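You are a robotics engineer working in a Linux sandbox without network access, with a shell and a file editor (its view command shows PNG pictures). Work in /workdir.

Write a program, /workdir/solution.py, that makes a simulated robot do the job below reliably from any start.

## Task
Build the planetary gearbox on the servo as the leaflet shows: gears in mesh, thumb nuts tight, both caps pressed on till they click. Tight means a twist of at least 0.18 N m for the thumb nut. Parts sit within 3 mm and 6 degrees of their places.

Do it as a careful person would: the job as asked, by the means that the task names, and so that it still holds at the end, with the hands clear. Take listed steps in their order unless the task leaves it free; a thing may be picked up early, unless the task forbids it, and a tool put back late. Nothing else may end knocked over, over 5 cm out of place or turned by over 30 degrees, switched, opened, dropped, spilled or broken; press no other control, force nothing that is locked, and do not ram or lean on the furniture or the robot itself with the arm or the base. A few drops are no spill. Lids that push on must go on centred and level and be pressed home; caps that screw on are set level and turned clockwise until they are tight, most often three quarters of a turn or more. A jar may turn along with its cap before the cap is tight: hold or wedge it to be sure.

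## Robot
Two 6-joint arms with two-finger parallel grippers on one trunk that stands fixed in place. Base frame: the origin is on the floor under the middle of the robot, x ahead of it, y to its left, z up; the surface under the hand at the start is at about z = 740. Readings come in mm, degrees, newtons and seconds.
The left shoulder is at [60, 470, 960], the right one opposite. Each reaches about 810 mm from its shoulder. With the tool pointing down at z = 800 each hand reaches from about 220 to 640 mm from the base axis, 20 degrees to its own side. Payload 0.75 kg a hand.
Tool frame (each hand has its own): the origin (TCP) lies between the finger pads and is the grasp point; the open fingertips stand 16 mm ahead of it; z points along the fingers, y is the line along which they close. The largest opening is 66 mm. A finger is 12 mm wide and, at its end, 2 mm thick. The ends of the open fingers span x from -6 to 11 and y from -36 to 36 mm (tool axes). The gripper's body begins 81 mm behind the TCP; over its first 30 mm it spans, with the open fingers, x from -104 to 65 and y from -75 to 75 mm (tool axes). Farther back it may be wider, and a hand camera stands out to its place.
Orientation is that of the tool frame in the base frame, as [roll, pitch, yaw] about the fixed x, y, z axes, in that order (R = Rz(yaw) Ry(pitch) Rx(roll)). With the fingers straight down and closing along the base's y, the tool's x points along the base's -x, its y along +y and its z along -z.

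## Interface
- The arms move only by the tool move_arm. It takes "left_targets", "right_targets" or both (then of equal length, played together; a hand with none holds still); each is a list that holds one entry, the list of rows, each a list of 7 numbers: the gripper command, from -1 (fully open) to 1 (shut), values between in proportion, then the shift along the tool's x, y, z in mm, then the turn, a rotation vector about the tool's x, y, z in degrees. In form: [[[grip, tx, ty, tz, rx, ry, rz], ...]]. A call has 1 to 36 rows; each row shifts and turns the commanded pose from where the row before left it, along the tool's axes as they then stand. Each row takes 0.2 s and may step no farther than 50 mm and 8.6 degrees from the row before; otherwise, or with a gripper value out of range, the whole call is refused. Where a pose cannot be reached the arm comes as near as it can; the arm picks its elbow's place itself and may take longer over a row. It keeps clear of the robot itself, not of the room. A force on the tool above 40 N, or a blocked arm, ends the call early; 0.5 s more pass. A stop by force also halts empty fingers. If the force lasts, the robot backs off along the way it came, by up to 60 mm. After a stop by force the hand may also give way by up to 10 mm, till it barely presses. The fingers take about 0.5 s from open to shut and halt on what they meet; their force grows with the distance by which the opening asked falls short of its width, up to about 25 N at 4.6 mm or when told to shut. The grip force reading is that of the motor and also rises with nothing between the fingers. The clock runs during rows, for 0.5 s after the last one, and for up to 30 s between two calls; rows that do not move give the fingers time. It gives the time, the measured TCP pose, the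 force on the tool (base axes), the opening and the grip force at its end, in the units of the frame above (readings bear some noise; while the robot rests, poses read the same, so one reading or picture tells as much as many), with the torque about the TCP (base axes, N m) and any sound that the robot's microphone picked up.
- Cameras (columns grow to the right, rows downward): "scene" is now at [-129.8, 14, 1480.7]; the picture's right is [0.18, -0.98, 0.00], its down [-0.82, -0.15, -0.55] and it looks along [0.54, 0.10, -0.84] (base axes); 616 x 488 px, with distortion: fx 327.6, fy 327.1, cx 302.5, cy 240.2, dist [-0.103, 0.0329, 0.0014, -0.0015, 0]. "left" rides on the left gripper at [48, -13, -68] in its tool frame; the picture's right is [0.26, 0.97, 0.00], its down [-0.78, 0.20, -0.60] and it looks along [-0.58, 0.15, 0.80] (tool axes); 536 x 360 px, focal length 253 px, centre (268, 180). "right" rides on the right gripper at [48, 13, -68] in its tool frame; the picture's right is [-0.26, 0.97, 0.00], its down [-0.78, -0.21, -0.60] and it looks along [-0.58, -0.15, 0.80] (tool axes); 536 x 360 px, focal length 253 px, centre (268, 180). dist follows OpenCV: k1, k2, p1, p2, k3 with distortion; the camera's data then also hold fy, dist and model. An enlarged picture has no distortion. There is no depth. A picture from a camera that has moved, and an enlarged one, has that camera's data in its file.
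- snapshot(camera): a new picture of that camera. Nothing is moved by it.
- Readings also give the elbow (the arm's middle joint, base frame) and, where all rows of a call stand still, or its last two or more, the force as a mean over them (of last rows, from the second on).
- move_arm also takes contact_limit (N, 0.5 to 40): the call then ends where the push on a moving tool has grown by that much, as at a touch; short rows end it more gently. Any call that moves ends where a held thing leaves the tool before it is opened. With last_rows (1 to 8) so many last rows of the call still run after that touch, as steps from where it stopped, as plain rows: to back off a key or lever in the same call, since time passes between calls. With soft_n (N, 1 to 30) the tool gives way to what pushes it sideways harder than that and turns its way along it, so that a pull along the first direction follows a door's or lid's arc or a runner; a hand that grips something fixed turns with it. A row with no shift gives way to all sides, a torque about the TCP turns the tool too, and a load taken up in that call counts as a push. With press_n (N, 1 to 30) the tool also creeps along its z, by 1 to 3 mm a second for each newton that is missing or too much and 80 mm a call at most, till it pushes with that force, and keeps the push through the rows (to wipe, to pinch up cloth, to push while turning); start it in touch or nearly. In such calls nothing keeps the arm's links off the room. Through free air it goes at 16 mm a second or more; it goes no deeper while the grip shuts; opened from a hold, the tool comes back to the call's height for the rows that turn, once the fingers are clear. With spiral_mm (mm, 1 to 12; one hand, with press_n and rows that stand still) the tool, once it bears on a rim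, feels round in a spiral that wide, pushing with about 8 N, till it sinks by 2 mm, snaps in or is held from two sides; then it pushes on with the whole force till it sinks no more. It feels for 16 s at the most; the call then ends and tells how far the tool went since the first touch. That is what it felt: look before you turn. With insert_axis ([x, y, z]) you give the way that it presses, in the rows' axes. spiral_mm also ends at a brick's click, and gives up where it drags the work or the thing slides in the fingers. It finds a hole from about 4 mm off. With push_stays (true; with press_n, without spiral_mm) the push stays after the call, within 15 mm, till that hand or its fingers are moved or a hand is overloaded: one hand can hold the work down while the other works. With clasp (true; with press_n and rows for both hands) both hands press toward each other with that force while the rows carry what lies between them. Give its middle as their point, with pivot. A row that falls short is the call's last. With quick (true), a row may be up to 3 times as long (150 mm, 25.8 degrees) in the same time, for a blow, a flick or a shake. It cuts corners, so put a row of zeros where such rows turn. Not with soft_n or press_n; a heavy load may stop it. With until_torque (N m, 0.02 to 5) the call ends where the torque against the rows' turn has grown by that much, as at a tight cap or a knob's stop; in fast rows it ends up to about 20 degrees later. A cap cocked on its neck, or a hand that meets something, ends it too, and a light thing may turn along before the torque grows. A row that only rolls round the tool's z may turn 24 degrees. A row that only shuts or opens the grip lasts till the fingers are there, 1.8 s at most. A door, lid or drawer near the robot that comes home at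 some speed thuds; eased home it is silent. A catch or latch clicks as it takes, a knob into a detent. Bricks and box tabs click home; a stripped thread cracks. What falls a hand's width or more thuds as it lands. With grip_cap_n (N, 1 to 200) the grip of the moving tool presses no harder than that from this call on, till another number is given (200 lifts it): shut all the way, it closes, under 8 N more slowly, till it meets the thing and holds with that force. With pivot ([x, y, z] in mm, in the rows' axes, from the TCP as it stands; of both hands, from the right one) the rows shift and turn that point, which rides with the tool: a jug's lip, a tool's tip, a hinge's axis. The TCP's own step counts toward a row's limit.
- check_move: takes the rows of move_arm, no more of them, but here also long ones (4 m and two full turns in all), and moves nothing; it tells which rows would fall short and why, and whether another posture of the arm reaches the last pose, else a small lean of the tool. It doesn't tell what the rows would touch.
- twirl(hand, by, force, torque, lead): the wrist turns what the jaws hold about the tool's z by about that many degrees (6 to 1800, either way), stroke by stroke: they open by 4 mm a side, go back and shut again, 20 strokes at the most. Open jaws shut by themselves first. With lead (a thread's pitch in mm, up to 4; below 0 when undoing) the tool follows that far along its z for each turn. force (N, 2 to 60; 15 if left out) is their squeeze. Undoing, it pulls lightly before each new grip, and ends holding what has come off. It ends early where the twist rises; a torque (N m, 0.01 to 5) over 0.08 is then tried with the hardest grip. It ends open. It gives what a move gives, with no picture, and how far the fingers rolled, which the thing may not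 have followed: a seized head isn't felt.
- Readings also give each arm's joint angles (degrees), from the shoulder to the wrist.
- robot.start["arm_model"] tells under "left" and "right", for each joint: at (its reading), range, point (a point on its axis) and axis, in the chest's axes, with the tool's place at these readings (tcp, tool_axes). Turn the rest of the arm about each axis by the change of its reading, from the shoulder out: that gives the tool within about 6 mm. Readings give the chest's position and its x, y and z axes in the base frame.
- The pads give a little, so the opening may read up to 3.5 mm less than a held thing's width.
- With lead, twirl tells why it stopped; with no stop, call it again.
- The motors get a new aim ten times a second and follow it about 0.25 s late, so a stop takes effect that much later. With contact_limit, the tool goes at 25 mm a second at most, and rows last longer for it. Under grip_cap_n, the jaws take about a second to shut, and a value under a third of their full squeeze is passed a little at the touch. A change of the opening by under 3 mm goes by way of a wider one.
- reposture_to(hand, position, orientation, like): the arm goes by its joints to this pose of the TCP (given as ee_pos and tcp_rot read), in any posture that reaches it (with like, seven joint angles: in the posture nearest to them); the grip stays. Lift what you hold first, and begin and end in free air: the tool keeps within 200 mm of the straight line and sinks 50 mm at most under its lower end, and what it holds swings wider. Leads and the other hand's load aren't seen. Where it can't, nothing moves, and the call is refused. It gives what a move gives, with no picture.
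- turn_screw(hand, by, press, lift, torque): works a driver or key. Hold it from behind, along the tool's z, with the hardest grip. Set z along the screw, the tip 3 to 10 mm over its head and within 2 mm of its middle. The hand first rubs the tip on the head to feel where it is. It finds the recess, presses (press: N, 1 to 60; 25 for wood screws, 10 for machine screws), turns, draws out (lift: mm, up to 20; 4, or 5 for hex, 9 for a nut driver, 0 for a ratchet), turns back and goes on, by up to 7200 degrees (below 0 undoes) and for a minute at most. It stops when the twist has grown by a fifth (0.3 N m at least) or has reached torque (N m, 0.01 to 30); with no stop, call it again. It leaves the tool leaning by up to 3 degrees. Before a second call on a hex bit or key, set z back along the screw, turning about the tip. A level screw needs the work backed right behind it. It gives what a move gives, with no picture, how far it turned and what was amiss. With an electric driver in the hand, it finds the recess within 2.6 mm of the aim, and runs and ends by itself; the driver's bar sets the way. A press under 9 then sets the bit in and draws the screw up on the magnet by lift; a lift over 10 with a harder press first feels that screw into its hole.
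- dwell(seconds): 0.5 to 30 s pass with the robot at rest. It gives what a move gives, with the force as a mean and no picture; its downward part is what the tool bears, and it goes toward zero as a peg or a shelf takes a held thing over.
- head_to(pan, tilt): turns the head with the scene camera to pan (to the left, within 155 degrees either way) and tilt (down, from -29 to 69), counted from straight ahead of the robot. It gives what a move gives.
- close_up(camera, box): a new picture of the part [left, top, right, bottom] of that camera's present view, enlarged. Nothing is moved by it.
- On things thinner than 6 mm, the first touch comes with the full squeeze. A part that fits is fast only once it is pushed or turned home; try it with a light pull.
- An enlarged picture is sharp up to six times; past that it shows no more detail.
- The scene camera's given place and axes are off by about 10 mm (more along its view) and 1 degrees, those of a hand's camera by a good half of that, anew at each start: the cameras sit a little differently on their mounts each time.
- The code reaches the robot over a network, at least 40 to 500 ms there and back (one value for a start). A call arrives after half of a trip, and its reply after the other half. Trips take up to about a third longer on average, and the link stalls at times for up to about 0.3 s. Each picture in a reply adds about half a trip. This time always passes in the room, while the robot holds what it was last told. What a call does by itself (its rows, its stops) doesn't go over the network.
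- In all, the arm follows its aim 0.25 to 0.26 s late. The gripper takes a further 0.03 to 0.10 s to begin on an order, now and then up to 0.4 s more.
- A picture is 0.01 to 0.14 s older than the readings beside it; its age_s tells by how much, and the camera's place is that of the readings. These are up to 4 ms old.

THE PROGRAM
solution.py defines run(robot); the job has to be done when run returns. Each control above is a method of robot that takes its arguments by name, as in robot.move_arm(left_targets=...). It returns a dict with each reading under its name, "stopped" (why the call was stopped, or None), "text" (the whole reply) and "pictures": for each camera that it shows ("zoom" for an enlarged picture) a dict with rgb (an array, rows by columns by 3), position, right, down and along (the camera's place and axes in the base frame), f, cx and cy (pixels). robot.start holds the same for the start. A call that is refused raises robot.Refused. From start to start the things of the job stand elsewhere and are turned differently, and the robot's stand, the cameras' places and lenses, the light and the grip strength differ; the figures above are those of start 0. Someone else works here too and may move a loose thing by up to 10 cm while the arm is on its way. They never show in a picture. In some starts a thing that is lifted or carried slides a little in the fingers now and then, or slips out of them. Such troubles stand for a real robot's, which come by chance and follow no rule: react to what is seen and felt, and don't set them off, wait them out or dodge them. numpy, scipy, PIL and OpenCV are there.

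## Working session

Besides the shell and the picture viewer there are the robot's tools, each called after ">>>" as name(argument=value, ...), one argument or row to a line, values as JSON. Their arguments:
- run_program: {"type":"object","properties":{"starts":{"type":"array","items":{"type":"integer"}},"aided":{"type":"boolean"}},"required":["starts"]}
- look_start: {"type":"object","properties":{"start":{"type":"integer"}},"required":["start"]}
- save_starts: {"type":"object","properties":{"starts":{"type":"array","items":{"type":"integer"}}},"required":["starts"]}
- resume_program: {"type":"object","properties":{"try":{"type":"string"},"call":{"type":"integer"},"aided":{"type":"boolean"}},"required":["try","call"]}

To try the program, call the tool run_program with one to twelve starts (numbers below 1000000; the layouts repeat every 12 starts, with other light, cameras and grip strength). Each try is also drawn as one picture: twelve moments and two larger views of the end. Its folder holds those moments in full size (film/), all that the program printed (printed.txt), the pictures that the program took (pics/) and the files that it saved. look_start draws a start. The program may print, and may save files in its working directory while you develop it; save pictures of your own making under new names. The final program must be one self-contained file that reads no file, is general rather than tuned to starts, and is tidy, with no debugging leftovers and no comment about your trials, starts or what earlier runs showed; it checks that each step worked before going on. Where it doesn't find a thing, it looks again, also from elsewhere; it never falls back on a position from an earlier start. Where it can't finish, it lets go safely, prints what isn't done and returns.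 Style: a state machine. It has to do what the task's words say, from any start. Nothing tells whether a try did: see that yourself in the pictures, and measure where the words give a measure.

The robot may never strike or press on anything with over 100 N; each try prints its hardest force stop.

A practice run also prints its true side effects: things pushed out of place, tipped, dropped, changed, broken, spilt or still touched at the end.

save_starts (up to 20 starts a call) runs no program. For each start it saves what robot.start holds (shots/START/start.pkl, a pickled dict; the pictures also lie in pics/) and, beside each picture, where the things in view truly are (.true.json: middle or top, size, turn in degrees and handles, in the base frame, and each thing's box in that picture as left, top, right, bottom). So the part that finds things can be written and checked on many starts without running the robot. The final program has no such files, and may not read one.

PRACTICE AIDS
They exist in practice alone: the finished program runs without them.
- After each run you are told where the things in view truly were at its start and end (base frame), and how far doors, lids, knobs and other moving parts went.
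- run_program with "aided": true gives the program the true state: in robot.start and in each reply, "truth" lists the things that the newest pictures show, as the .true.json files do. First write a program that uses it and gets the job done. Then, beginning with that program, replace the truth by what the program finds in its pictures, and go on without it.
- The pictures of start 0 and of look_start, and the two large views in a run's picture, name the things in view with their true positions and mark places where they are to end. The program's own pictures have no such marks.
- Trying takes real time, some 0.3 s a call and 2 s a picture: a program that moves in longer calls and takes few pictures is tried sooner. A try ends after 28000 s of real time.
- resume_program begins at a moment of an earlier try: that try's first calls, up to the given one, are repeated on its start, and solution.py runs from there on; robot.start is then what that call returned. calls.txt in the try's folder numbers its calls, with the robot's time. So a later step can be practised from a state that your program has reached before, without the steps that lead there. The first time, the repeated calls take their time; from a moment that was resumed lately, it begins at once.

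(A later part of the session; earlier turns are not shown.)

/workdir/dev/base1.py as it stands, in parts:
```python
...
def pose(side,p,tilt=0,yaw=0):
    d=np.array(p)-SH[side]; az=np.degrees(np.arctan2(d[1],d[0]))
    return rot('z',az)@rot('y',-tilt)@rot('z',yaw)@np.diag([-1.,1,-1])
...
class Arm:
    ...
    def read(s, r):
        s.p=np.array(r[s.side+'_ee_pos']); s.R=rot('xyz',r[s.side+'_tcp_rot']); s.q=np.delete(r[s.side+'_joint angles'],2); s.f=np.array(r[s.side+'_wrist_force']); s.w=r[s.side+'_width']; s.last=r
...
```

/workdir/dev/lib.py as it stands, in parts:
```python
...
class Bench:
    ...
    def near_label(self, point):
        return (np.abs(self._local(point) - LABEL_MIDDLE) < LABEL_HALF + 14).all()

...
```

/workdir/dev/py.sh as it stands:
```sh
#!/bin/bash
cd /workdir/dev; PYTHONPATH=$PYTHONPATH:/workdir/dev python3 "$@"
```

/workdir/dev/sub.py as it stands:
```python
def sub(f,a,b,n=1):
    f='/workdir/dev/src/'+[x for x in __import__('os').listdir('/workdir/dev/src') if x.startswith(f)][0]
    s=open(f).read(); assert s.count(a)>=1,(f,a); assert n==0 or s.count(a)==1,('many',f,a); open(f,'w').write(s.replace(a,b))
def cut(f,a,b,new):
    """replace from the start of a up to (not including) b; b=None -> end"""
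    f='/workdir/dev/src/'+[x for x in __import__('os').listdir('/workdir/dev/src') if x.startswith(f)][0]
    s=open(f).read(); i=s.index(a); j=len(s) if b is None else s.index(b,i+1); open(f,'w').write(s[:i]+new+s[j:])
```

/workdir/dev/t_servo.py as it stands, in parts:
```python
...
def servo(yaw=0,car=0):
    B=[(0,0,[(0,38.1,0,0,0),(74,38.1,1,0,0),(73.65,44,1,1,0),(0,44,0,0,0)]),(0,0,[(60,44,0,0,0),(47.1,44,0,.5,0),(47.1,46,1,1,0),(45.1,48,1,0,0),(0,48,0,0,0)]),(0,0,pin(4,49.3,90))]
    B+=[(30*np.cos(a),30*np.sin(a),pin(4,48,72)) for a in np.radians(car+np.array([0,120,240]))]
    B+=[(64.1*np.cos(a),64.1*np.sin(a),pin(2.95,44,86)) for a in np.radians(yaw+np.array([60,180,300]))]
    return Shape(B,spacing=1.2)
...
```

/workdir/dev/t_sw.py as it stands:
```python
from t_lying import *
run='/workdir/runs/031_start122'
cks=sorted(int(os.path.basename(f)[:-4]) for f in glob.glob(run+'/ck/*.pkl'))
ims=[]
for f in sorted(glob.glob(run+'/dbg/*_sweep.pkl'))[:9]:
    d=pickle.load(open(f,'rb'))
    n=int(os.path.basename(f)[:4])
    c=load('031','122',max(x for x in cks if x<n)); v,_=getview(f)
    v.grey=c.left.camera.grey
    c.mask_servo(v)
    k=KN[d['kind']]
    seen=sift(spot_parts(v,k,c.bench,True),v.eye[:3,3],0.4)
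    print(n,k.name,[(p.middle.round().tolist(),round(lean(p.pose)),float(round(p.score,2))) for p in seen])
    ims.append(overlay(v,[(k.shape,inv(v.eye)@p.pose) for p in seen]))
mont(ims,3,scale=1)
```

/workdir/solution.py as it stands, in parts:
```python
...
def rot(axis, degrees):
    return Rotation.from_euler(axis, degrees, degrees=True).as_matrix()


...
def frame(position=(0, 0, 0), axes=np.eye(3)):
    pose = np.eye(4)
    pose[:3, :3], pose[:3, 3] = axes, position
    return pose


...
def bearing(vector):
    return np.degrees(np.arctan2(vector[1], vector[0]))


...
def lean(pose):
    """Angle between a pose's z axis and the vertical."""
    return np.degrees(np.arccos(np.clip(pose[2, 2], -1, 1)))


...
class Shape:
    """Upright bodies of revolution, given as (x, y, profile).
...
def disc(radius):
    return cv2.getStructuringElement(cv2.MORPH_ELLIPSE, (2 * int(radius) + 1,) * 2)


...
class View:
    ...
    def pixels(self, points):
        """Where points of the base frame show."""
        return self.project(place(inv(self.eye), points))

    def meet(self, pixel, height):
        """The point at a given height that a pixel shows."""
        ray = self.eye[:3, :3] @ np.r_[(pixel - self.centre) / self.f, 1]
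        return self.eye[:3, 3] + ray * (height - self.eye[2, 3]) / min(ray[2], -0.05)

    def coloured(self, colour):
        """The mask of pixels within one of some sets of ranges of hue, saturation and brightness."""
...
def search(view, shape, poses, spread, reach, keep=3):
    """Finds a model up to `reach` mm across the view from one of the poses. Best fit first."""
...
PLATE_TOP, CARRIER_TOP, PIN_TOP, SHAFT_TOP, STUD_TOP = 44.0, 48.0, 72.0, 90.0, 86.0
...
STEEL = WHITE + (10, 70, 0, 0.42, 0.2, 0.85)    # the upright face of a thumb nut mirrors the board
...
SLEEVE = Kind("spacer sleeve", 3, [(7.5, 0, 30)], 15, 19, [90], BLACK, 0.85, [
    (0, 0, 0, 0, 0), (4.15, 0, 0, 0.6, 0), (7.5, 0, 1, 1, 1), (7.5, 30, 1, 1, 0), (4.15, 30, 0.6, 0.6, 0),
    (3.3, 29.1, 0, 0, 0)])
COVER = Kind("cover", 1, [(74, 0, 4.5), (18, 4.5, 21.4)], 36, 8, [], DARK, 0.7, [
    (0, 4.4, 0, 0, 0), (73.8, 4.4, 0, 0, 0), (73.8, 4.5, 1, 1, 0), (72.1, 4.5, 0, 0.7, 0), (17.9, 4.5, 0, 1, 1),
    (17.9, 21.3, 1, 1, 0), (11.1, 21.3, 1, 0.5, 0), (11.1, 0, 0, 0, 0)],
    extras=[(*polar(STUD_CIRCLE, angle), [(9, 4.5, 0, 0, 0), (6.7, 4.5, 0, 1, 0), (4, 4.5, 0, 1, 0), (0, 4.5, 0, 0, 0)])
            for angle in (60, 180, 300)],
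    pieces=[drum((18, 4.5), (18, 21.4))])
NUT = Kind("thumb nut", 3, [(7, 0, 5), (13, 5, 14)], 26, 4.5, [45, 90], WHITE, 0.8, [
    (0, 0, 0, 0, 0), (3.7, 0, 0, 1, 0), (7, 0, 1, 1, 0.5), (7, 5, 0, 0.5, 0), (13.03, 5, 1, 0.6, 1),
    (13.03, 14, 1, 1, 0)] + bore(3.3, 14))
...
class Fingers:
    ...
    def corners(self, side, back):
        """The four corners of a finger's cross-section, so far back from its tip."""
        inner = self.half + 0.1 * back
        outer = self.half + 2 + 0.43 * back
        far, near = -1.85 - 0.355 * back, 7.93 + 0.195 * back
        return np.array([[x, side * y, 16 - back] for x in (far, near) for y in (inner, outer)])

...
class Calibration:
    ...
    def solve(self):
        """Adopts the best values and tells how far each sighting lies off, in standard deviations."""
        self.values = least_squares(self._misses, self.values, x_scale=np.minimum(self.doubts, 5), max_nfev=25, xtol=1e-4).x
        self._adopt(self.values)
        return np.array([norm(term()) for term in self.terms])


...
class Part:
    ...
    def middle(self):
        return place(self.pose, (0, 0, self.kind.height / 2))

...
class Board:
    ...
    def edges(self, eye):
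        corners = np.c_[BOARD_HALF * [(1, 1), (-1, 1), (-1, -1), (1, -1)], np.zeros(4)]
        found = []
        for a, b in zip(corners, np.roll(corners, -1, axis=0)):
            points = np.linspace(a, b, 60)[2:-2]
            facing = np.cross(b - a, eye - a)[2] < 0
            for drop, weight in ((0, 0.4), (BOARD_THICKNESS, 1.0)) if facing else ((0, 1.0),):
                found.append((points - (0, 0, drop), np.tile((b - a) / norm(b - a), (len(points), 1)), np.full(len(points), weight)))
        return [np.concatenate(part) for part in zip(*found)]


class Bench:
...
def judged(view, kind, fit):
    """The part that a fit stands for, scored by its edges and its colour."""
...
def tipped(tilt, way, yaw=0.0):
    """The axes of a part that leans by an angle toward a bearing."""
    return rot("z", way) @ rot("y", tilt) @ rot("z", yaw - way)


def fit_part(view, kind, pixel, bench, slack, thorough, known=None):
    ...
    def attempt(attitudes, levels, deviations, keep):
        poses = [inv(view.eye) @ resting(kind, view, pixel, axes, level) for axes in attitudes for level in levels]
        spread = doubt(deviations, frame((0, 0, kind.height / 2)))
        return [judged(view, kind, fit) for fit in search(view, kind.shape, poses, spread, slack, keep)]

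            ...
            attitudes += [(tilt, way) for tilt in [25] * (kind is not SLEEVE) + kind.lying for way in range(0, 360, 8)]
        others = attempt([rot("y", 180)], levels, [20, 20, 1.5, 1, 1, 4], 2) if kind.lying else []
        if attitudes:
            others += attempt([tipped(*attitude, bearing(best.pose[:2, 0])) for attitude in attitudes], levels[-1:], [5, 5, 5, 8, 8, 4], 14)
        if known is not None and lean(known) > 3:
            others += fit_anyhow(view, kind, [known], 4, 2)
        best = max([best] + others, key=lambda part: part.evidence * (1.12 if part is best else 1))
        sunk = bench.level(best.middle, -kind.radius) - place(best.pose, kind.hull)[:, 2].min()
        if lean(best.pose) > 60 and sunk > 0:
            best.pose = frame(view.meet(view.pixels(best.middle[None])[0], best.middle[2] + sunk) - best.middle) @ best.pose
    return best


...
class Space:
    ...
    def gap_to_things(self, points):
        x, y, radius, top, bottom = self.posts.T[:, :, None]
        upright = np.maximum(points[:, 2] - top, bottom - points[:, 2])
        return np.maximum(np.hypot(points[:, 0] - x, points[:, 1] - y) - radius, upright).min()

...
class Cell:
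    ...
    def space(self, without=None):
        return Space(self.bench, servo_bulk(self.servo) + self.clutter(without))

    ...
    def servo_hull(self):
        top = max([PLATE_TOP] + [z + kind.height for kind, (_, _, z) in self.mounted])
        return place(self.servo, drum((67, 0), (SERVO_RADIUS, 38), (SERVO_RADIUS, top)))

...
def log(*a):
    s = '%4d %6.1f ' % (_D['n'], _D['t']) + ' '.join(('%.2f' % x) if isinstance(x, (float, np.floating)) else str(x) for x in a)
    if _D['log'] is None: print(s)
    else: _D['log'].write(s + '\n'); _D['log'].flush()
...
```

```bash
cd /workdir/dev; cat src/90_job.py; cat build.py
```

```text
# ---------------------------------------------------------------- the job

class Job(Fitter):
    """The state machine. Each state is a method `on_<name>` that returns the name of the next one."""

    def __init__(self, robot):
        super().__init__(robot)
        self.todo = list(SEATS)
        self.faults = []
        self.home = self.goal = self.cramped = self.grasp = self.after_pick = self.yaw = self.height = None
        self.rounds = self.setbacks = self.retries = self.shifts = self.tows = self.twist = 0
        self.brought = False

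    def run(self, state="calibrate"):
        while state != "end":
            checkpoint(self, state)  #D
            try:
                state = getattr(self, "on_" + state)()
            except Rethink as news:
                log("rethink", news)  #D
                state = "end" if state == "give_up" else "decide"
            except Exception as trouble:
                log("TROUBLE", trouble if isinstance(trouble, Trouble) else _tb.format_exc())  #D
                self.setbacks += 1
                state = "end" if state == "give_up" else "recover" if self.setbacks < 12 else "give_up"
                if state != "recover":
                    self.faults.append(str(trouble))
        for fault in self.faults + [f"one {seat.kind.name} is not fitted" for seat in self.todo]:
            print("Not done:", fault)

    @property
    def seat(self):
        return self.todo[0]

    def on_calibrate(self):
        self.calibrate()
        self.home = self.servo.copy()
        return "survey"

    def on_survey(self):
        self.survey()
        return "decide"

    def on_decide(self):
        if not self.todo:
            return "finish"
        kind = self.seat.kind
        self.rounds += 1
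        if self.rounds > 40:
            self.faults.append(f"the {kind.name} cannot be taken in a useful way")
            return "give_up"
        self.goal = self.servo_goal()
        self.reserved = [] if self.goal is None else self.lane(self.goal)
        for arm in self.arms:
            if arm.held:
                ready = arm is self.left and arm.held.kind is kind and arm.held.straight
                return "line_up" if ready and self.goal is None and self.setbacks % 3 != 2 else "land"
        parts = [part for part in self.parts if part.aboard] or self.likeliest(kind)
        direct = [grasp for part in parts if part.kind is kind
                  for grasp in grasps(self.left, part, self.space_round(part), [0])[:1] if grasp.cost < 12 + self.rounds]
        if self.goal is not None and (direct or self.cramped or kind is not ENCODER):
            blockers = [part for part in self.in_the_way(self.reserved) if part is not self.cramped]
            return self.ferry(blockers) if blockers else "shift"
        if direct:
            self.grasp, self.after_pick = min(direct, key=lambda grasp: grasp.cost - 10 * grasp.part.score), "line_up"
            return "pick"
        return self.ferry(parts) if parts else "search"

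    def servo_goal(self):
        """Where the servo has to be slid before the next seat is filled, or None. For the last one it goes back home."""
        foot = self.servo[:3, 3]
        if self.cramped:
            return self.working_place(self.cramped)
        if self.seat.kind is ENCODER:
            home = self.home[:3, 3]
            goal = home + np.r_[polar(max(0, self.left.distance(home) - 570), bearing(self.left.shoulder - home)), 0]
            astray = norm((home - foot)[:2]) > 42 and norm((goal - foot)[:2]) > 15 and self.shifts < 3
            return goal if astray or self.left.distance(foot) > 586 else None
        early = not self.mounted and self.shifts < 2
        if self.stud_reach(foot) > 586 or early and any(self.clearance(part, foot[None])[0] < 82 for part in self.far_parts()):
            return self.working_place() if self.goal is None else self.goal
        return None

    def ferry(self, parts, needed=True):
        """Sets out to move the first of some parts that can be moved, else to clear the way to one of them.

        A part that is not needed itself, and cannot be moved or may be no part at all, is left out of the plans.
        """
        for part in parts:
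            plan = self.plan_ferry(part)
            if plan:
                self.grasp, self.after_pick = plan[1], "land"
                return "pick"
        for part in [part for part in parts if needed or part.score > 0.45]:
            others, barred = self.hindrances(part)
            log("hindrances", part.kind.name, part.middle, [other.kind.name for other in others], barred)  #D
            if barred and not self.cramped:
                self.cramped = part
                return "decide"
            if others and needed:
                return self.ferry(others, False)
            if self.reach(part) > 700 and self.bench.inland(part.middle) > 0 and self.tows < 2 and part.score > 0.45:
                self.goal = self.servo[:3, 3] + np.r_[polar(16, bearing(self.nearer_arm(part.middle).shoulder - part.middle)), 0]
                return "tow"
        if not needed:
            self.parts.remove(min(parts, key=lambda part: part.score))
            return "decide"
        self.ghosts.append(parts[0])
        raise Trouble(f"the {parts[0].kind.name} cannot be brought within reach")

    def on_search(self):
        """Looks for a part that has been lost or is not yet found: over the bench, on the servo, then from close by."""
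        kind, self.lost = self.lost or self.seat.kind, None
        self.survey()
        if sum(part.score > 0.45 for part in self.likeliest(kind)) < self.missing(kind):
            self.hunt(kind)
        if not self.likeliest(self.seat.kind) and not self.sweep(self.seat.kind, (0, -70, 70)[self.setbacks % 3]):
            raise Trouble(f"no {self.seat.kind.name} is to be seen")
        return "decide"

    def on_shift(self):
        goal, self.goal, self.cramped = self.goal, None, None
        self.shifts += 1
        askew = wrap(bearing(self.home[:3, 0]) - bearing(self.servo[:3, 0]), 120)
        self.shift_servo(goal, 0 if self.missing(COVER) else np.clip(askew, -30, 30))
        self.parts = [part for part in self.parts if not part.aboard]
        return "survey"

    def on_tow(self):
        """Draws the board a little nearer, with all that is on it, for a part that is beyond both hands."""
        goal, self.goal = self.goal, None
        self.tows += 1
        self.shift_servo(goal, with_board=True)
        self.parts = []
        return "survey"

    def on_pick(self):
        log("grasp", self.grasp.arm.side, self.grasp.part.kind.name, self.grasp.part.middle, self.grasp.yaw, self.grasp.tilt, self.grasp.cost, self.after_pick)  #D
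        self.pick(self.grasp)
        return self.after_pick

    def on_land(self):
        self.put_down(self.left if self.left.held else self.right)
        return "decide"

    def on_line_up(self):
        self.left.clicked, self.brought, self.twist = False, True, 0
        self.yaw = self.line_up(self.left, self.seat)
        return "start_nut" if self.seat.kind is NUT else "lower"

    def on_lower(self):
        arm, seat = self.left, self.seat
        self.work_down(arm, seat, self.yaw)
        if self.foot(arm)[2] > max(seat.entry - 4, seat.height + 2.5):
            raise Trouble(f"the {seat.kind.name} does not go on")
        self.let_go(arm, seat.kind.waist)
        return "check"

    def on_start_nut(self):
        self.height = self.start_nut(self.left, self.seat, self.yaw, 1.5 * bool(self.setbacks))
        if self.height is None:
            raise Trouble("the thumb nut does not catch its thread")
        return "screw"

    def on_screw(self):
        arm, seat = self.left, self.seat
        self.twist = self.tighten(arm, seat) if self.run_down(arm, seat, self.height) else 0
        self.let_go(arm, NUT.waist)
        return "check"

    def on_check(self):
        arm, seat = self.left, self.seat
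        rise = 0.0 if self.twist >= TIGHT else self.see_seated(arm, seat)
        log(truth("servo"), truth(seat.kind.name))  #D
        if rise is None:
            self.brought, self.lost = False, seat.kind
            raise Trouble(f"the {seat.kind.name} is not on its post")
        self.height = seat.height + rise
        capped = seat.kind in (MAGNET, ENCODER)
        if rise > 2.5 and not (capped and arm.clicked) or capped and not arm.clicked or seat.kind is NUT and self.twist < TIGHT:
            self.retries += 1
            if self.retries < 4:
                return "press" if capped and rise < 7 else "retake"
            self.faults.append(f"one {seat.kind.name} may not be home")
        proof = f"it bore {self.twist:.2f} N m" if seat.kind is NUT else f"{rise:+.1f} mm from its seat"
        print(f"{seat.kind.name} on: {proof}" + ", clicked" * (capped and arm.clicked))
        self.mounted.append((seat.kind, seat.point()))
        self.todo.pop(0)
        self.rounds = self.setbacks = self.retries = self.shifts = self.twist = 0
        self.brought, self.lost = False, None
        return "decide"

    def on_retake(self):
        self.retake(self.left, self.seat, self.height)
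        return "screw" if self.seat.kind is NUT else "lower"

    def on_press(self):
        self.press_cap(self.left, self.seat, self.height)
        return "check"

    def on_recover(self):
        """Gets both hands clear, keeping hold of a part that is still in the fingers."""
        if self.bench is None:
            return "calibrate"
        self.cramped = self.goal = None
        for arm in self.arms:
            self.withdraw(arm)
        self.brought &= not self.left.held and norm(self.left.tool[:2, 3] - self.servo[:2, 3]) < 130
        return "revisit" if self.brought else "search" if self.lost else "survey"

    def on_revisit(self):
        """Goes back over the seat to see whether the part that has left the hand is on it."""
        arm, seat = self.left, self.seat
        self.park(arm)
        self.track_servo()
        arm.grip = 1 - 2 * min(seat.kind.waist + 14, OPEN_WIDTH) / OPEN_WIDTH
        self.travel(arm, arm.within_reach(arm.stance(place(self.servo, seat.point(max(seat.entry, 80) + 48)))))
        return "check"

    def on_finish(self):
        for arm in self.arms:
            self.park(arm)
        return "end"

    def on_give_up(self):
        for arm in self.arms if self.bench else ():
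            self.withdraw(arm)
            if arm.held:
                self.put_down(arm)
            self.park(arm)
        return "end"


def run(robot):
    Job(robot).run()
import sys,glob,re
mode=sys.argv[1] if len(sys.argv)>1 else 'debug'
out=[]
for f in sorted(glob.glob('/workdir/dev/src/*.py')):
    out.append(open(f).read().strip('\n'))
s='\n\n\n'.join(out)+'\n'
if mode=='final':
    s=''.join(l for l in s.splitlines(True) if not l.rstrip().endswith('#D'))
else:
    s+='\n\n'+open('/workdir/dev/debug.py').read()
    if mode=='exp': s+='\n\n'+open(f'/workdir/dev/exp/{sys.argv[2]}.py').read()
    s+='\nrun=wrap_run(run)\n' if mode!='lib' else ''
compile(s,'solution.py','exec')
open('/workdir/dev/lib.py' if mode=='lib' else '/workdir/solution.py','w').write(s)
print(mode,len(s.splitlines()),'lines')
```

```bash
cd /workdir/dev; cat > /tmp/e.py <<'E'
from sub import *
sub('50','''        """Adopts the best values and tells how far each sighting lies off, in standard deviations."""
''','')
sub('50','''        return np.array([norm(term()) for term in self.terms])
''','')
E
./py.sh /tmp/e.py; python3 build.py final; cp -r src /tmp/src_032; python3 -m pyflakes ../solution.py 2>&1 | head; head -30 ../solution.py; grep -nE "log\(|shot\(|truth|checkpoint|open\(|pickle|#D" ../solution.py; python3 - <<'E'
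import ast,re,collections
s=open('/workdir/solution.py').read()
t=ast.parse(s)
words=collections.Counter(re.findall(r'[A-Za-z_]\w*',s))
for n in ast.walk(t):
    if isinstance(n,(ast.FunctionDef,ast.ClassDef)) and words[n.name]<2 and not n.name.startswith(('on_','__')): print('unused def',n.name)
    if isinstance(n,ast.FunctionDef):
        st={x.id for x in ast.walk(n) if isinstance(x,ast.Name) and isinstance(x.ctx,ast.Store)}|{a.arg for a in n.args.args}
        ld={x.id for x in ast.walk(n) if isinstance(x,ast.Name) and isinstance(x.ctx,ast.Load)}
        u=st-ld-{'_','self'}
        if u: print('unused in',n.name,u)
    if isinstance(n,ast.ExceptHandler) and n.name and not any(isinstance(x,ast.Name) and x.id==n.name for x in ast.walk(n)): print('unused exc',n.name,n.lineno)
for n in t.body:
    if isinstance(n,ast.Assign):
        for x in ast.walk(n.targets[0]):
            if isinstance(x,ast.Name) and words[x.id]<2: print('unused const',x.id)
    if isinstance(n,(ast.Import,ast.ImportFrom)):
        for a in n.names:
            if words[(a.asname or a.name)]<2: print('unused import',a.name)
attrs=collections.Counter(x.attr for x in ast.walk(t) if isinstance(x,ast.Attribute) and isinstance(x.ctx,ast.Load))
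print({x.attr for x in ast.walk(t) if isinstance(x,ast.Attribute) and isinstance(x.ctx,ast.Store) and not attrs[x.attr]})
print(max(map(len,s.splitlines())), sum(len(l)>140 for l in s.splitlines()))
E
```

```text
final 2241 lines
python3.13: No module named pyflakes
"""Builds the planetary gearbox on the servo, in the leaflet's order.

Units are mm, degrees and newtons; poses are 4 x 4 matrices in the base frame unless named otherwise.
"""
import itertools
import re

import cv2
import numpy as np
from numpy.linalg import inv, norm
from scipy.optimize import least_squares
from scipy.spatial.distance import cdist
from scipy.spatial.transform import Rotation

cv2.setNumThreads(1)

EDGE_SLOPE = 0.04     # step of log brightness per pixel that counts as half an edge
EDGE_NOISE = 3.0      # pixels of doubt per edge point, allowing for errors that neighbours share


class Trouble(Exception):
    """A step did not go as planned."""


class Rethink(Trouble):
    """A closer look has changed what is known of a part."""


# ---------------------------------------------------------------- geometry

191:        self.tone = np.log(cv2.GaussianBlur(self.rgb.astype(np.float32), (0, 0), 0.8) + 18)
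1358:        self.eye = camera_pose(self.robot.snapshot(camera="scene")["pictures"]["scene"])
unused in edges {'eye'}
unused exc news 2030
set()
148 3
```

```bash
cd /workdir/dev; cat > /tmp/e.py <<'E'
from sub import *
sub('90','''            except Rethink as news:
                log("rethink", news)  #D
''','''            except Rethink:
                log("rethink", _tb.format_exc().splitlines()[-1])  #D
''')
E
./py.sh /tmp/e.py; python3 build.py final; rm -rf /tmp/src_032; cp -r src /tmp/src_032; cp ../solution.py /tmp/final_032.py; awk 'length>135 {print FILENAME": "FNR": "length}' ../solution.py
```

```text
final 2241 lines
../solution.py: 214: 143
../solution.py: 410: 138
../solution.py: 1023: 140
../solution.py: 1070: 148
../solution.py: 1284: 136
../solution.py: 1389: 139
../solution.py: 1638: 136
../solution.py: 1832: 142
```

```bash
cd /workdir/dev; awk 'length>130 {print FNR": "$0}' ../solution.py; awk 'length>120' ../solution.py | wc -l
```

```text
214:             self._masks[colour] = np.bitwise_or.reduce([cv2.inRange(self._hsv, *ranges.T) for ranges in np.reshape(colour, (-1, 3, 2))]) // 255
410:     return [(0, 0, 0, 0, 0), (hole, 0, 0, 1, 0), (radius - edge, 0, 1, 0, 0), (radius, edge, 1, 0, 1), (radius, height - edge, 1, 0.6, 0),
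481:     bodies += [(x + dx, y + dy, np.array(profile) + [0, z, 0, 0, 0]) for kind, (x, y, z) in mounted for dx, dy, profile in kind.bodies]
888:                 found.append((points - (0, 0, drop), np.tile((b - a) / norm(b - a), (len(points), 1)), np.full(len(points), weight)))
1023:             others += attempt([tipped(*attitude, bearing(best.pose[:2, 0])) for attitude in attitudes], levels[-1:], [5, 5, 5, 8, 8, 4], 14)
1030:         if kind is NUT and 20 < lean(best.pose) < 160 and bench.near_label(view.meet(view.pixels(best.middle[None])[0], bench.top)):
1045:     return [judged(view, kind, fit) for fit in search(view, kind.shape, [inv(view.eye) @ pose for pose in poses], spread, reach, keep)]
1060:         rocked = [part.pose @ centre @ nudge([0, 0, 0, x, y, 0]) @ inv(centre) for x in range(-14, 15, 7) for y in range(-14, 15, 7)]
1070:     mask = cv2.morphologyEx(view.coloured(kind.colour) * view.free, cv2.MORPH_OPEN, disc(max(1, (1.8 if kind in (SLEEVE, COVER) else 0.7) * scale)))
1115:     slices = [fingers.corners(side, back) for back in (range(0, 66, 5) if fine else (0, 7, 14, 24, 36, 50, 65)) for side in (-1, 1)]
1284:                 and all(space.gap_to_things(leg) > min(space.gap_to_things(end), 10) - 3 for leg, end in zip((rising, sinking), ends))):
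1389:         seeds = [frame((x, y, height), rot("z", yaw)) for x in (400, 520, 640) for y in range(-120, 361, 120) for yaw in range(0, 120, 20)]
1456:         levels = np.arange(PLATE_TOP, self.servo_hull()[:, 2].max() - self.servo[2, 3] + 10, 16) + min(kind.radius, kind.height) / 2
1602:             slips = [grip @ nudge([0, 0, slide, 0, swing, 0]) @ inv(grip) for slide in range(-3, 13, 3) for swing in range(-40, 41, 8)]
1603:             fit = max(fit, search(view, kind.shape, [prior @ slip for slip in slips], spread, 10, 6)[0], key=lambda fit: fit.evidence)
1638:         rooms = [norm(grid[:, :2] - other.middle[:2], axis=1) - other.kind.radius - radius for other in self.parts if other is not part]
1696:             others, barred = [other for other, space in spaces if space.gap_to_things(points) < 5], servo.gap_to_things(points) < 5
1792:         unseen = [Part(SLEEVE, frame(foot + np.r_[polar(108, bearing(foot - self.eye[:3, 3]) + angle), 0])) for angle in (-20, 15)]
1832:             path = [arm.solve(frame(start[:3, 3] + aim + more * share + (0, 0, lift), rot("z", turn * max(share, aim.any())) @ start[:3, :3]))
2004:             shape = Shape(kind.bodies, [(x, y, r, low - height, high - height) for x, y, r, low, high in solids], kind.shape.spacing)
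69
```

```bash
cd /workdir/dev; cat > /tmp/e.py <<'E'
from sub import *
sub('20','''            self._masks[colour] = np.bitwise_or.reduce([cv2.inRange(self._hsv, *ranges.T) for ranges in np.reshape(colour, (-1, 3, 2))]) // 255
''','''            masks = [cv2.inRange(self._hsv, *ranges.T) for ranges in np.reshape(colour, (-1, 3, 2))]
            self._masks[colour] = np.bitwise_or.reduce(masks) // 255
''')
sub('30','''(radius, edge, 1, 0, 1), (radius, height - edge, 1, 0.6, 0),
            (radius - edge,''','''(radius, edge, 1, 0, 1),
            (radius, height - edge, 1, 0.6, 0), (radius - edge,''')
sub('30','''[0, z, 0, 0, 0]) for kind, (x, y, z) in mounted for''','''[0, z, 0, 0, 0])
               for kind, (x, y, z) in mounted for''')
sub('60','''                found.append((points - (0, 0, drop), np.tile((b - a) / norm(b - a), (len(points), 1)), np.full(len(points), weight)))
''','''                found.append((points - (0, 0, drop), tangents, np.full(len(points), weight)))
''')
sub('60','''            facing = np.cross(b - a, eye - a)[2] < 0
''','''            tangents = np.tile((b - a) / norm(b - a), (len(points), 1))
            facing = np.cross(b - a, eye - a)[2] < 0
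''')
sub('60','''            others += attempt([tipped(*attitude, bearing(best.pose[:2, 0])) for attitude in attitudes], levels[-1:], [5, 5, 5, 8, 8, 4], 14)
''','''            leaning = [tipped(*attitude, bearing(best.pose[:2, 0])) for attitude in attitudes]
            others += attempt(leaning, levels[-1:], [5, 5, 5, 8, 8, 4], 14)
''')
sub('60','''        if lean(best.pose) > 60 and sunk > 0:
            best.pose = frame(view.meet(view.pixels(best.middle[None])[0], best.middle[2] + sunk) - best.middle) @ best.pose
        if kind is NUT and 20 < lean(best.pose) < 160 and bench.near_label(view.meet(view.pixels(best.middle[None])[0], bench.top)):
''','''        middle = view.pixels(best.middle[None])[0]
        if lean(best.pose) > 60 and sunk > 0:
            best.pose = frame(view.meet(middle, best.middle[2] + sunk) - best.middle) @ best.pose
        if kind is NUT and 20 < lean(best.pose) < 160 and bench.near_label(view.meet(middle, bench.top)):
''')
sub('60','''    return [judged(view, kind, fit) for fit in search(view, kind.shape, [inv(view.eye) @ pose for pose in poses], spread, reach, keep)]
''','''    fits = search(view, kind.shape, [inv(view.eye) @ pose for pose in poses], spread, reach, keep)
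    return [judged(view, kind, fit) for fit in fits]
''')
sub('60','''@ inv(centre) for x in range(-14''','''@ inv(centre)
                  for x in range(-14''')
sub('60','''    mask = cv2.morphologyEx(view.coloured(kind.colour) * view.free, cv2.MORPH_OPEN, disc(max(1, (1.8 if kind in (SLEEVE, COVER) else 0.7) * scale)))
''','''    speck = max(1, (1.8 if kind in (SLEEVE, COVER) else 0.7) * scale)
    mask = cv2.morphologyEx(view.coloured(kind.colour) * view.free, cv2.MORPH_OPEN, disc(speck))
''')
sub('70','''    slices = [fingers.corners(side, back) for back in (range(0, 66, 5) if fine else (0, 7, 14, 24, 36, 50, 65)) for side in (-1, 1)]
''','''    backs = range(0, 66, 5) if fine else (0, 7, 14, 24, 36, 50, 65)
    slices = [fingers.corners(side, back) for back in backs for side in (-1, 1)]
''')
sub('70''','''10) - 3 for leg, end in zip((rising''','''10) - 3
                        for leg, end in zip((rising''')
sub('80','''rot("z", yaw)) for x in (400, 520, 640)''','''rot("z", yaw))
                 for x in (400, 520, 640)''')
sub('80','''        levels = np.arange(PLATE_TOP, self.servo_hull()[:, 2].max() - self.servo[2, 3] + 10, 16) + min(kind.radius, kind.height) / 2
''','''        top = self.servo_hull()[:, 2].max() - self.servo[2, 3]
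        levels = np.arange(PLATE_TOP, top + 10, 16) + min(kind.radius, kind.height) / 2
''')
sub('80','''@ inv(grip) for slide in range(-3, 13, 3) for swing in range(-40, 41, 8)]
            fit = max(fit, search(view, kind.shape, [prior @ slip for slip in slips], spread, 10, 6)[0], key=lambda fit: fit.evidence)
''','''@ inv(grip)
                     for slide in range(-3, 13, 3) for swing in range(-40, 41, 8)]
            slipped = search(view, kind.shape, [prior @ slip for slip in slips], spread, 10, 6)[0]
            fit = max(fit, slipped, key=lambda fit: fit.evidence)
''')
sub('80','''- other.kind.radius - radius for other in self.parts''','''- other.kind.radius - radius
                 for other in self.parts''')
sub('80','''            others, barred = [other for other, space in spaces if space.gap_to_things(points) < 5], servo.gap_to_things(points) < 5
''','''            others = [other for other, space in spaces if space.gap_to_things(points) < 5]
            barred = servo.gap_to_things(points) < 5
''')
sub('85','''+ angle), 0])) for angle in (-20, 15)]''','''+ angle), 0]))
                  for angle in (-20, 15)]''')
sub('85','''(0, 0, lift), rot("z", turn * max(share''','''(0, 0, lift),
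                                    rot("z", turn * max(share''')
sub('85','''            shape = Shape(kind.bodies, [(x, y, r, low - height, high - height) for x, y, r, low, high in solids], kind.shape.spacing)
''','''            blockers = [(x, y, r, low - height, high - height) for x, y, r, low, high in solids]
            shape = Shape(kind.bodies, blockers, kind.shape.spacing)
''')
E
./py.sh /tmp/e.py; python3 build.py final; diff /tmp/final_032.py ../solution.py | grep -c '^>' ; awk 'length>130' ../solution.py; python3 build.py lib; ./py.sh t_sw.py; cat src/85_fit.py
```

```text
final 2260 lines
41
lib 2367 lines
110 thumb nut [([584.0, 191.0, 755.0], 179, 0.72), ([337.0, 44.0, 753.0], 134, 0.54)]
154 thumb nut [([304.0, 163.0, 752.0], 93, 0.69), ([327.0, 39.0, 751.0], 148, 0.63)]
186 thumb nut [([304.0, 168.0, 752.0], 87, 0.67), ([330.0, 40.0, 746.0], 0, 0.59)]
215 thumb nut [([304.0, 168.0, 752.0], 86, 0.73), ([330.0, 40.0, 746.0], 0, 0.63)]
218 thumb nut [([381.0, -250.0, 747.0], 23, 0.65), ([330.0, 40.0, 746.0], 0, 0.62), ([298.0, 163.0, 745.0], 51, 0.53), ([573.0, -93.0, 762.0], 100, 0.51)]
248 thumb nut [([330.0, 40.0, 746.0], 0, 0.62)]
251 thumb nut [([330.0, 40.0, 746.0], 0, 0.62), ([385.0, -238.0, 753.0], 136, 0.59)]
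295 thumb nut [([337.0, 43.0, 753.0], 133, 0.54), ([662.0, 84.0, 753.0], 101, 0.43)]
298 thumb nut [([382.0, -249.0, 748.0], 24, 0.69), ([324.0, 34.0, 745.0], 25, 0.59), ([307.0, 166.0, 753.0], 101, 0.53)]
# ---------------------------------------------------------------- working on the servo

class Seat:
    """Where a part belongs in the servo's frame, and the height of its foot at which it meets what it goes on."""

    def __init__(self, kind, radius, angle, height, entry):
        self.kind, self.radius, self.angle, self.height, self.entry = kind, radius, angle, height, entry

    def point(self, height=None):
        return np.r_[polar(self.radius, self.angle), self.height if height is None else height]


NUT_PITCH, THREAD_START, ROLL_RANGE = 1.0, 84.5, 160.0
TIGHT, IDLE_TWIST = 0.18, 0.03    # N m: what a nut must bear, and what the wrist reads when it turns freely
PINS, STUDS = (0, 120, 240), (60, 180, 300)
SEATS = ([Seat(RING, 0, 0, PLATE_TOP, CARRIER_TOP)]
         + [Seat(BUSH, PIN_CIRCLE, angle, CARRIER_TOP, PIN_TOP) for angle in PINS]
         + [Seat(PLANET, PIN_CIRCLE, angle, 49.5, PIN_TOP) for angle in PINS]
         + [Seat(SUN, 0, 0, 49.3, SHAFT_TOP), Seat(MAGNET, 0, 0, 80.5, SHAFT_TOP)]
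         + [Seat(SLEEVE, STUD_CIRCLE, angle, PLATE_TOP, STUD_TOP) for angle in STUDS]
         + [Seat(COVER, 0, 0, 74.0, STUD_TOP)]
         + [Seat(NUT, STUD_CIRCLE, angle, 78.5, STUD_TOP) for angle in STUDS]
         + [Seat(ENCODER, 0, 0, 85.5, 95.4)])


class Fitter(Cell):
    """The steps that move the servo and put parts on it."""

    def stud_reach(self, centre):
        """How far the left arm must reach for the farthest stud, with the servo at a place."""
        return max(self.left.distance(centre + self.servo[:3, :3] @ np.r_[polar(STUD_CIRCLE, angle), 0]) for angle in STUDS)

    def lane(self, goal):
        """The discs (centre, radius) that must be free of parts for the servo to slide to a goal and be worked on."""
        return [(point, SERVO_RADIUS - 4) for point in np.linspace(self.servo[:3, 3], goal, 5)[1:]] + [(goal, SERVO_RADIUS + 18)]

    def in_the_way(self, discs):
        return [part for kind in KINDS for part in self.likeliest(kind)
                if any(part.apart(centre) < radius + max(kind.radius, 14) for centre, radius in discs)]

    def clearance(self, part, places):
        """How far the hand can stay from the servo's axis when it takes a part, for some places of the servo."""
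        space = Space(self.bench, self.clutter(part))
        options = [grasp for arm in self.arms for grasp in grasps(arm, part, space)]
        sweeps = [grasp.sweep() for grasp in options if grasp.cost < 15 + min(option.cost for option in options)]
        lows = [points[points[:, 2] < self.bench.top + 98, :2] for points in sweeps]
        return np.max([cdist(places[:, :2], low).min(axis=1) for low in lows] or [np.full(len(places), np.inf)], axis=0)

    def far_parts(self):
        """The parts that only a leaning hand reaches, and which the servo may therefore stand in the way of."""
        return [part for kind in KINDS for part in self.likeliest(kind) if self.reach(part) > 560]

    def working_place(self, cramped=None):
        """A place on the board where the left hand reaches all studs from straight above, and the servo bars no part."""
        foot = self.servo[:3, 3]
        goals = [foot + np.r_[polar(length, angle), 0] for length in range(12, 200, 5) for angle in range(0, 360, 5)]
        goals = np.array([goal for goal in goals if self.bench.inland(goal) > 58 and 470 < self.stud_reach(goal) < 574])
        if not len(goals):
            raise Trouble("the servo has no place within reach")
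        costs = norm(goals - foot, axis=1)
        costs += [sum(15 + part.kind.radius for part in self.in_the_way(self.lane(goal))) for goal in goals]
        if cramped:
            costs += 300 * (((goals - foot) @ (cramped.middle - foot) > 0) & (cramped.apart(foot) < 130))
        unseen = [Part(SLEEVE, frame(foot + np.r_[polar(108, bearing(foot - self.eye[:3, 3]) + angle), 0]))
                  for angle in (-20, 15)]
        for part in self.far_parts() + [cramped] * 2 * bool(cramped) + unseen * (not self.shifts and not self.mounted):
            costs += 5 * np.clip(100 - self.clearance(part, goals), 0, 40)
        return goals[np.argmin(costs)]

    def brace_board(self, arm):
        """Presses the board down with the shut fingers, so that it stays where it is."""
        space, points = self.space(), hand_points(0)
        spots = place(self.bench.board, [(x, y, 12) for x in range(-320, 321, 20) for y in range(-320, 321, 20)])
        poses = [arm.stance(spot, tilt) for spot in spots[self.bench.inland(spots) > 20] for tilt in (0, 15)]
        pose = min((pose for pose in poses if arm.reaches(raised(pose, HOVER), 6)),
                   key=lambda pose: 0.05 * arm.distance(pose[:3, 3]) - min(space.gap_to_things(place(pose, points)), 30))
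        arm.grip = 1
        self.travel(arm, raised(pose, 20))
        for height in (2, -1, -4, -7):
            arm.move(raised(pose, height), step=4)
            if arm.force[2] > 14:
                break
        log("brace", pose[:3, 3], arm.tool[:3, 3], arm.force)  #D

    def shift_servo(self, goal, turn=0.0, with_board=False):
        """Slides the servo to a new place, and turns it, by the stoutest post in its middle: over the board, or with it."""
        height, waist = (98, COVER.waist) if not self.missing(COVER) else (87, SUN.waist) if not self.missing(SUN) else (82, 8)
        lift = 0 if with_board or waist == SUN.waist else 4
        arm, helper = self.left, self.right
        arm.grip = 1 - 2 * (waist + 16) / OPEN_WIDTH
        tilt = 15 if max(arm.distance(goal), arm.distance(self.servo[:3, 3])) > 555 else 0
        self.travel(arm, backed(arm.stance(place(self.servo, (0, 0, height)), tilt), 50))
        self.see_servo(arm, (0, 0, height))
        if not with_board:
            self.brace_board(helper)
        grip = arm.stance(place(self.servo, (0, 0, height)), tilt)
        arm.move(backed(grip, 32))
        arm.settle(backed(grip, 32), 2, 2, 2)
        arm.move(grip, step=8)
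        arm.jaws(0)
        start, run = arm.tool, np.r_[goal[:2] - self.servo[:2, 3], 0]
        aim = moved = np.zeros(3)
        while norm(run - moved) > np.clip(0.15 * norm(run), 6, 11) and norm(aim - moved) < 36:
            more = (run - moved) * (1 + 4 / norm(run - moved))
            more *= min(1, 14 / norm(more)) if aim.any() else 1
            path = [arm.solve(frame(start[:3, 3] + aim + more * share + (0, 0, lift),
                                    rot("z", turn * max(share, aim.any())) @ start[:3, :3]))
                    for share in np.linspace(0, 1, int(norm(more) / 4) + 2)[1:]]
            free = arm.follow(path, still=2)
            aim, moved = aim + more, (arm.tool[:3, 3] - start[:3, 3]) * (1, 1, 0)
            log("drag", run, aim, moved, arm.force)  #D
            if not free:
                break
        log("shifted", run, moved, arm.force, truth("servo"), truth("ring"))  #D
        arm.relax()
        self.servo = frame(moved) @ self.servo @ frame(axes=rot("z", turn))
        arm.jaws(waist + 16)
        arm.move(backed(arm.tool, 50), step=15)
        if not with_board:
            helper.move(raised(helper.tool, 40), step=15)
        self.see_servo(arm, (0, 0, height), 8)

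    def tool_at(self, arm, seat, yaw, height):
        """The tool's pose that holds the part's foot at a height over its seat, with the camera on the side `yaw`."""
        load = arm.held
        spin = yaw - bearing(inv(load.pose)[:3, 0])
        spin = 120 * round(spin / 120) if load.kind is COVER else spin
        return self.servo @ frame(seat.point(height), rot("z", spin)) @ inv(load.pose)

    def best_yaw(self, arm, seat):
        """The side on which the camera sees the seat well and the fingers pass between the posts."""
        def cost(yaw):
            pose = self.tool_at(arm, seat, yaw, seat.entry + 12)
            if seat.kind is RING:
                fault = abs(abs(wrap(bearing((inv(self.servo) @ pose)[:3, 3]), 120)) - 37)
            elif seat.kind is NUT:
                fault = 0.05 * abs(wrap(yaw - seat.angle)) + 0.2 * max(0, 80 - arm.solve(pose)[5])
            else:
                fault = 0.2 * abs(wrap(yaw - seat.angle - 180 * (seat.kind is not SLEEVE)) if seat.radius else wrap(yaw, 60))
            return fault + awkwardness(arm, pose)
        return min(range(-180, 180, 5), key=cost)

    def foot(self, arm):
        """Where the held part's foot is, in the servo's frame."""
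        return (inv(self.servo) @ arm.tool @ arm.held.pose)[:3, 3]

    def line_up(self, arm, seat):
        """Brings the held part just over its post. Returns the side of the camera."""
        yaw = self.best_yaw(arm, seat)
        clear = max(seat.entry, SHAFT_TOP if seat.kind is RING else 0)
        self.travel(arm, self.tool_at(arm, seat, yaw, clear + (30 if seat.kind is NUT else 16)))
        self.see_load(arm)
        if not arm.held.straight:
            raise Rethink(f"the {seat.kind.name} has swung round in the fingers")
        self.see_servo(arm, seat.point(seat.entry))
        for height in sorted({clear + 4, seat.entry + 4}, reverse=True):
            over = self.tool_at(arm, seat, yaw, height)
            arm.move(over, step=5, ease=2)
            arm.settle(over, 0.8 if height == seat.entry + 4 else 2, 1.8)
        return yaw

    def lower(self, arm, seat, yaw, height, stir=0.0, twist=0.0):
        """Lowers the held part toward a height, then stirs it by so many mm and twists it by so many degrees."""
        start = self.foot(arm)[2]
        poses = [self.tool_at(arm, seat, yaw, z) for z in np.linspace(start, height, int(abs(start - height) / 2) + 2)[1:]]
        for angle in range(30, 721, 30) if stir else ():
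            swell = min(angle, 720 - angle, 180) / 180
            poses.append(frame((*polar(stir * swell, angle), 0))
                         @ self.tool_at(arm, seat, yaw + twist * np.sin(np.radians(angle / 2)), height))
        if not arm.follow([arm.solve(pose) for pose in poses], still=2):
            raise Trouble(f"the {seat.kind.name} met something hard")
        log("lower", seat.kind.name, height, stir, "foot", self.foot(arm) - seat.point(0), "lean", lean(arm.tool @ arm.held.pose), arm.force, arm.width)  #D

    def work_down(self, arm, seat, yaw):
        """Lowers the held part by light pushes, and wiggles it where it sticks, till it is down or will go no farther."""
        stuck = 0
        for _ in range(24):
            before = self.foot(arm)[2]
            if before < seat.height + (1.7 if stuck else 0.5) or arm.clicked or stuck > 3:
                return
            aim = max(before - (6 if stuck else 9), seat.height - 3.5)
            self.lower(arm, seat, yaw, aim, 1.2 * stuck, 8 * stuck * (seat.kind in (PLANET, SUN)))
            stuck = stuck + 1 if self.foot(arm)[2] > aim + 2.5 and (not stuck or self.foot(arm)[2] > before - 2) else 0

    def let_go(self, arm, width):
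        arm.jaws(width + 8)
        arm.held = None
        arm.move(arm.within_reach(raised(arm.tool, 40)), step=10)

    def retake(self, arm, seat, height):
        """Grips a part that has stayed at a height on its post, with the hand turned as it is."""
        part = Part(seat.kind, self.servo @ frame(seat.point(height)))
        grasp = Grasp(arm, part, bearing((arm.tool[:3, :3] @ FINGERS_DOWN)[:, 0]), 0)
        arm.jaws(grasp.opening)
        self.close_on(grasp)

    def press_cap(self, arm, seat, height):
        """Pushes a cap home with the shut fingertips, ever harder till it clicks."""
        touch = arm.stance(place(self.servo, seat.point(height + seat.kind.height)) + FINGERTIP) @ frame((-3, 0, 0))
        arm.grip = 1
        self.travel(arm, raised(touch, 22))
        arm.move(raised(touch, 4), step=6)
        arm.settle(raised(touch, 4), 1.2, 2)
        arm.move(raised(touch, -2), step=2)
        for newtons in range(8, 33, 6):
            if not arm.press(newtons) or arm.clicked:
                break
            log("press", newtons, arm.force, gap(touch, arm.tool))  #D
        arm.relax()
        arm.move(arm.within_reach(raised(touch, 34)), step=10)

    def regrip_nut(self, arm, seat, height, roll):
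        """Lets go of the nut on its stud, rolls the hand back to a joint angle and grips it anew, centred by a look."""
        arm.relax()
        arm.jaws(NUT.waist + 10)
        arm.held = None
        arm.roll(arm.joints[5] - roll)
        prior = self.servo @ frame(seat.point(height))
        view = arm.look(place(prior, (0, 0, 7)), 35)
        fit = search(view, NUT.shape, [inv(view.eye) @ prior], doubt([4, 4, 0.6, 0.3, 0.3, 1]), 6)[0]
        shot("nut", view, [(NUT.shape, fit.pose)])  #D
        nut = (view.eye @ fit.pose)[:3, 3]
        log("nut", height, fit.score, nut - prior[:3, 3], truth("servo"), [t for t in truth("nut") if norm(np.subtract(t[1], nut)) < 25])  #D
        if fit.score < 0.4:
            raise Trouble("the thumb nut does not show on its stud")
        self.servo = frame((nut - prior[:3, 3]) * (1, 1, 0)) @ self.servo
        level = rot("z", bearing((arm.tool[:3, :3] @ FINGERS_DOWN)[:, 0])) @ FINGERS_DOWN
        arm.settle(frame(nut + FINGERTIP + (0, 0, 4), level) @ frame((-0.4, 0, 0)), 1.0, 1.3, 4)
        arm.jaws(0)
        if abs(arm.width - NUT.waist) > 5:
            raise Trouble("the fingers missed the thumb nut")

    def stroke(self, arm, seat, height):
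        """Turns the gripped nut as far as the wrist goes. Returns its new height and whether it ran freely."""
        start = arm.joints[5]
        free = arm.roll(start + ROLL_RANGE, 24 if height > seat.height + 1.4 else 10, until_torque=0.12)
        log("stroke", free, start - arm.joints[5], arm.twist, arm.force, arm.width, self.foot(arm) if arm.held else "")  #D
        return max(height - NUT_PITCH * (start - arm.joints[5]) / 360, seat.height), free

    def start_nut(self, arm, seat, yaw, stir):
        """Presses the held nut on its stud and turns it. Returns its height, or None if a light pull lifts it off again."""
        self.lower(arm, seat, yaw, seat.entry - 3, stir)
        arm.press(4)
        log("pressed", self.foot(arm) - seat.point(0), arm.force)  #D
        height, _ = self.stroke(arm, seat, THREAD_START)
        arm.relax()
        start = arm.tool
        arm.follow([arm.solve(raised(start, rise)) for rise in (2, 4, 6, 7)], still=2, stride=9)
        log("pulled", arm.tool[:3, 3] - start[:3, 3], arm.force)  #D
        return height if arm.tool[2, 3] - start[2, 3] < 4.8 else None

    def run_down(self, arm, seat, height):
        """Turns the nut down its stud, stroke by stroke. Tells whether it met its seat."""
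        for _ in range(10):
            self.regrip_nut(arm, seat, height, ROLL_RANGE)
            height, free = self.stroke(arm, seat, height)
            if not free and height < seat.height + 1.5:
                return True
        return False

    def tighten(self, arm, seat):
        """Twists the seated nut with the hardest grip till the fingers slip. Returns the twist that it bore."""
        twists = []
        for roll in (20, 100, -60, 60):
            self.regrip_nut(arm, seat, seat.height, roll)
            readings = []
            for _ in range(3):
                if arm.roll(11, 3) and abs(arm.width - NUT.waist) < 5:
                    readings.append(-arm.twist - IDLE_TWIST)
                else:
                    break
            twists.append(np.median(readings or [0]))
            log("tighten", np.array(readings), arm.force, arm.width)  #D
            if len(twists) > 1 and max(twists) > TIGHT:
                break
        arm.relax()
        return max(twists)

    def see_seated(self, arm, seat):
        """How far over its seat the part shows on its post, or None where it does not show there."""
        self.see_servo(arm, seat.point())
        kind = seat.kind
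        view = arm.look(place(self.servo, seat.point(seat.height + kind.height / 2)), kind.radius + 20)
        solids = [(x - seat.point()[0], y - seat.point()[1], radius, bottom, top)
                  for x, y, radius, bottom, top in servo_shape(self.mounted).solids]
        fits = []
        spread, reach = (doubt([6, 6, 2, 3, 3, 1]), 10) if kind is RING else (doubt([0.5, 0.5, 1.5, 0.7, 0.7, 0.5]), 3)
        for height in [seat.height] if kind is RING else np.arange(seat.height - 1.5, seat.entry + 2, 2):
            blockers = [(x, y, r, low - height, high - height) for x, y, r, low, high in solids]
            shape = Shape(kind.bodies, blockers, kind.shape.spacing)
            fits += search(view, shape, [inv(view.eye) @ self.servo @ frame(seat.point(height))], spread, reach, 2)
        fit = max(fits, key=lambda fit: fit.evidence)
        offset = (inv(self.servo) @ view.eye @ fit.pose)[:3, 3] - seat.point()
        shot("seated", view, [(shape, fit.pose)], kind=kind.name, servo=self.servo)  #D
        log("seated", kind.name, fit.score, fit.evidence, likeness(view, kind, fit.pose), offset, lean(view.eye @ fit.pose))  #D
        shows = fit.score > 0.43 and likeness(view, kind, fit.pose) > 0.15
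        in_line = norm(offset[:2]) < (2.2 if kind is RING else 3.5) and lean(view.eye @ fit.pose) < 2.8
        return offset[2] if shows and in_line else None
```

```bash
cd /workdir/dev; python3 build.py final; rm -rf /tmp/src_032; cp -r src /tmp/src_032; cp ../solution.py /tmp/final_032.py; python3 -c "
import importlib.util,sys
s=importlib.util.spec_from_file_location('s','/workdir/solution.py');m=importlib.util.module_from_spec(s);s.loader.exec_module(m);print('ok')"; rm -rf /workdir/__pycache__
```

```text
final 2260 lines
ok
```

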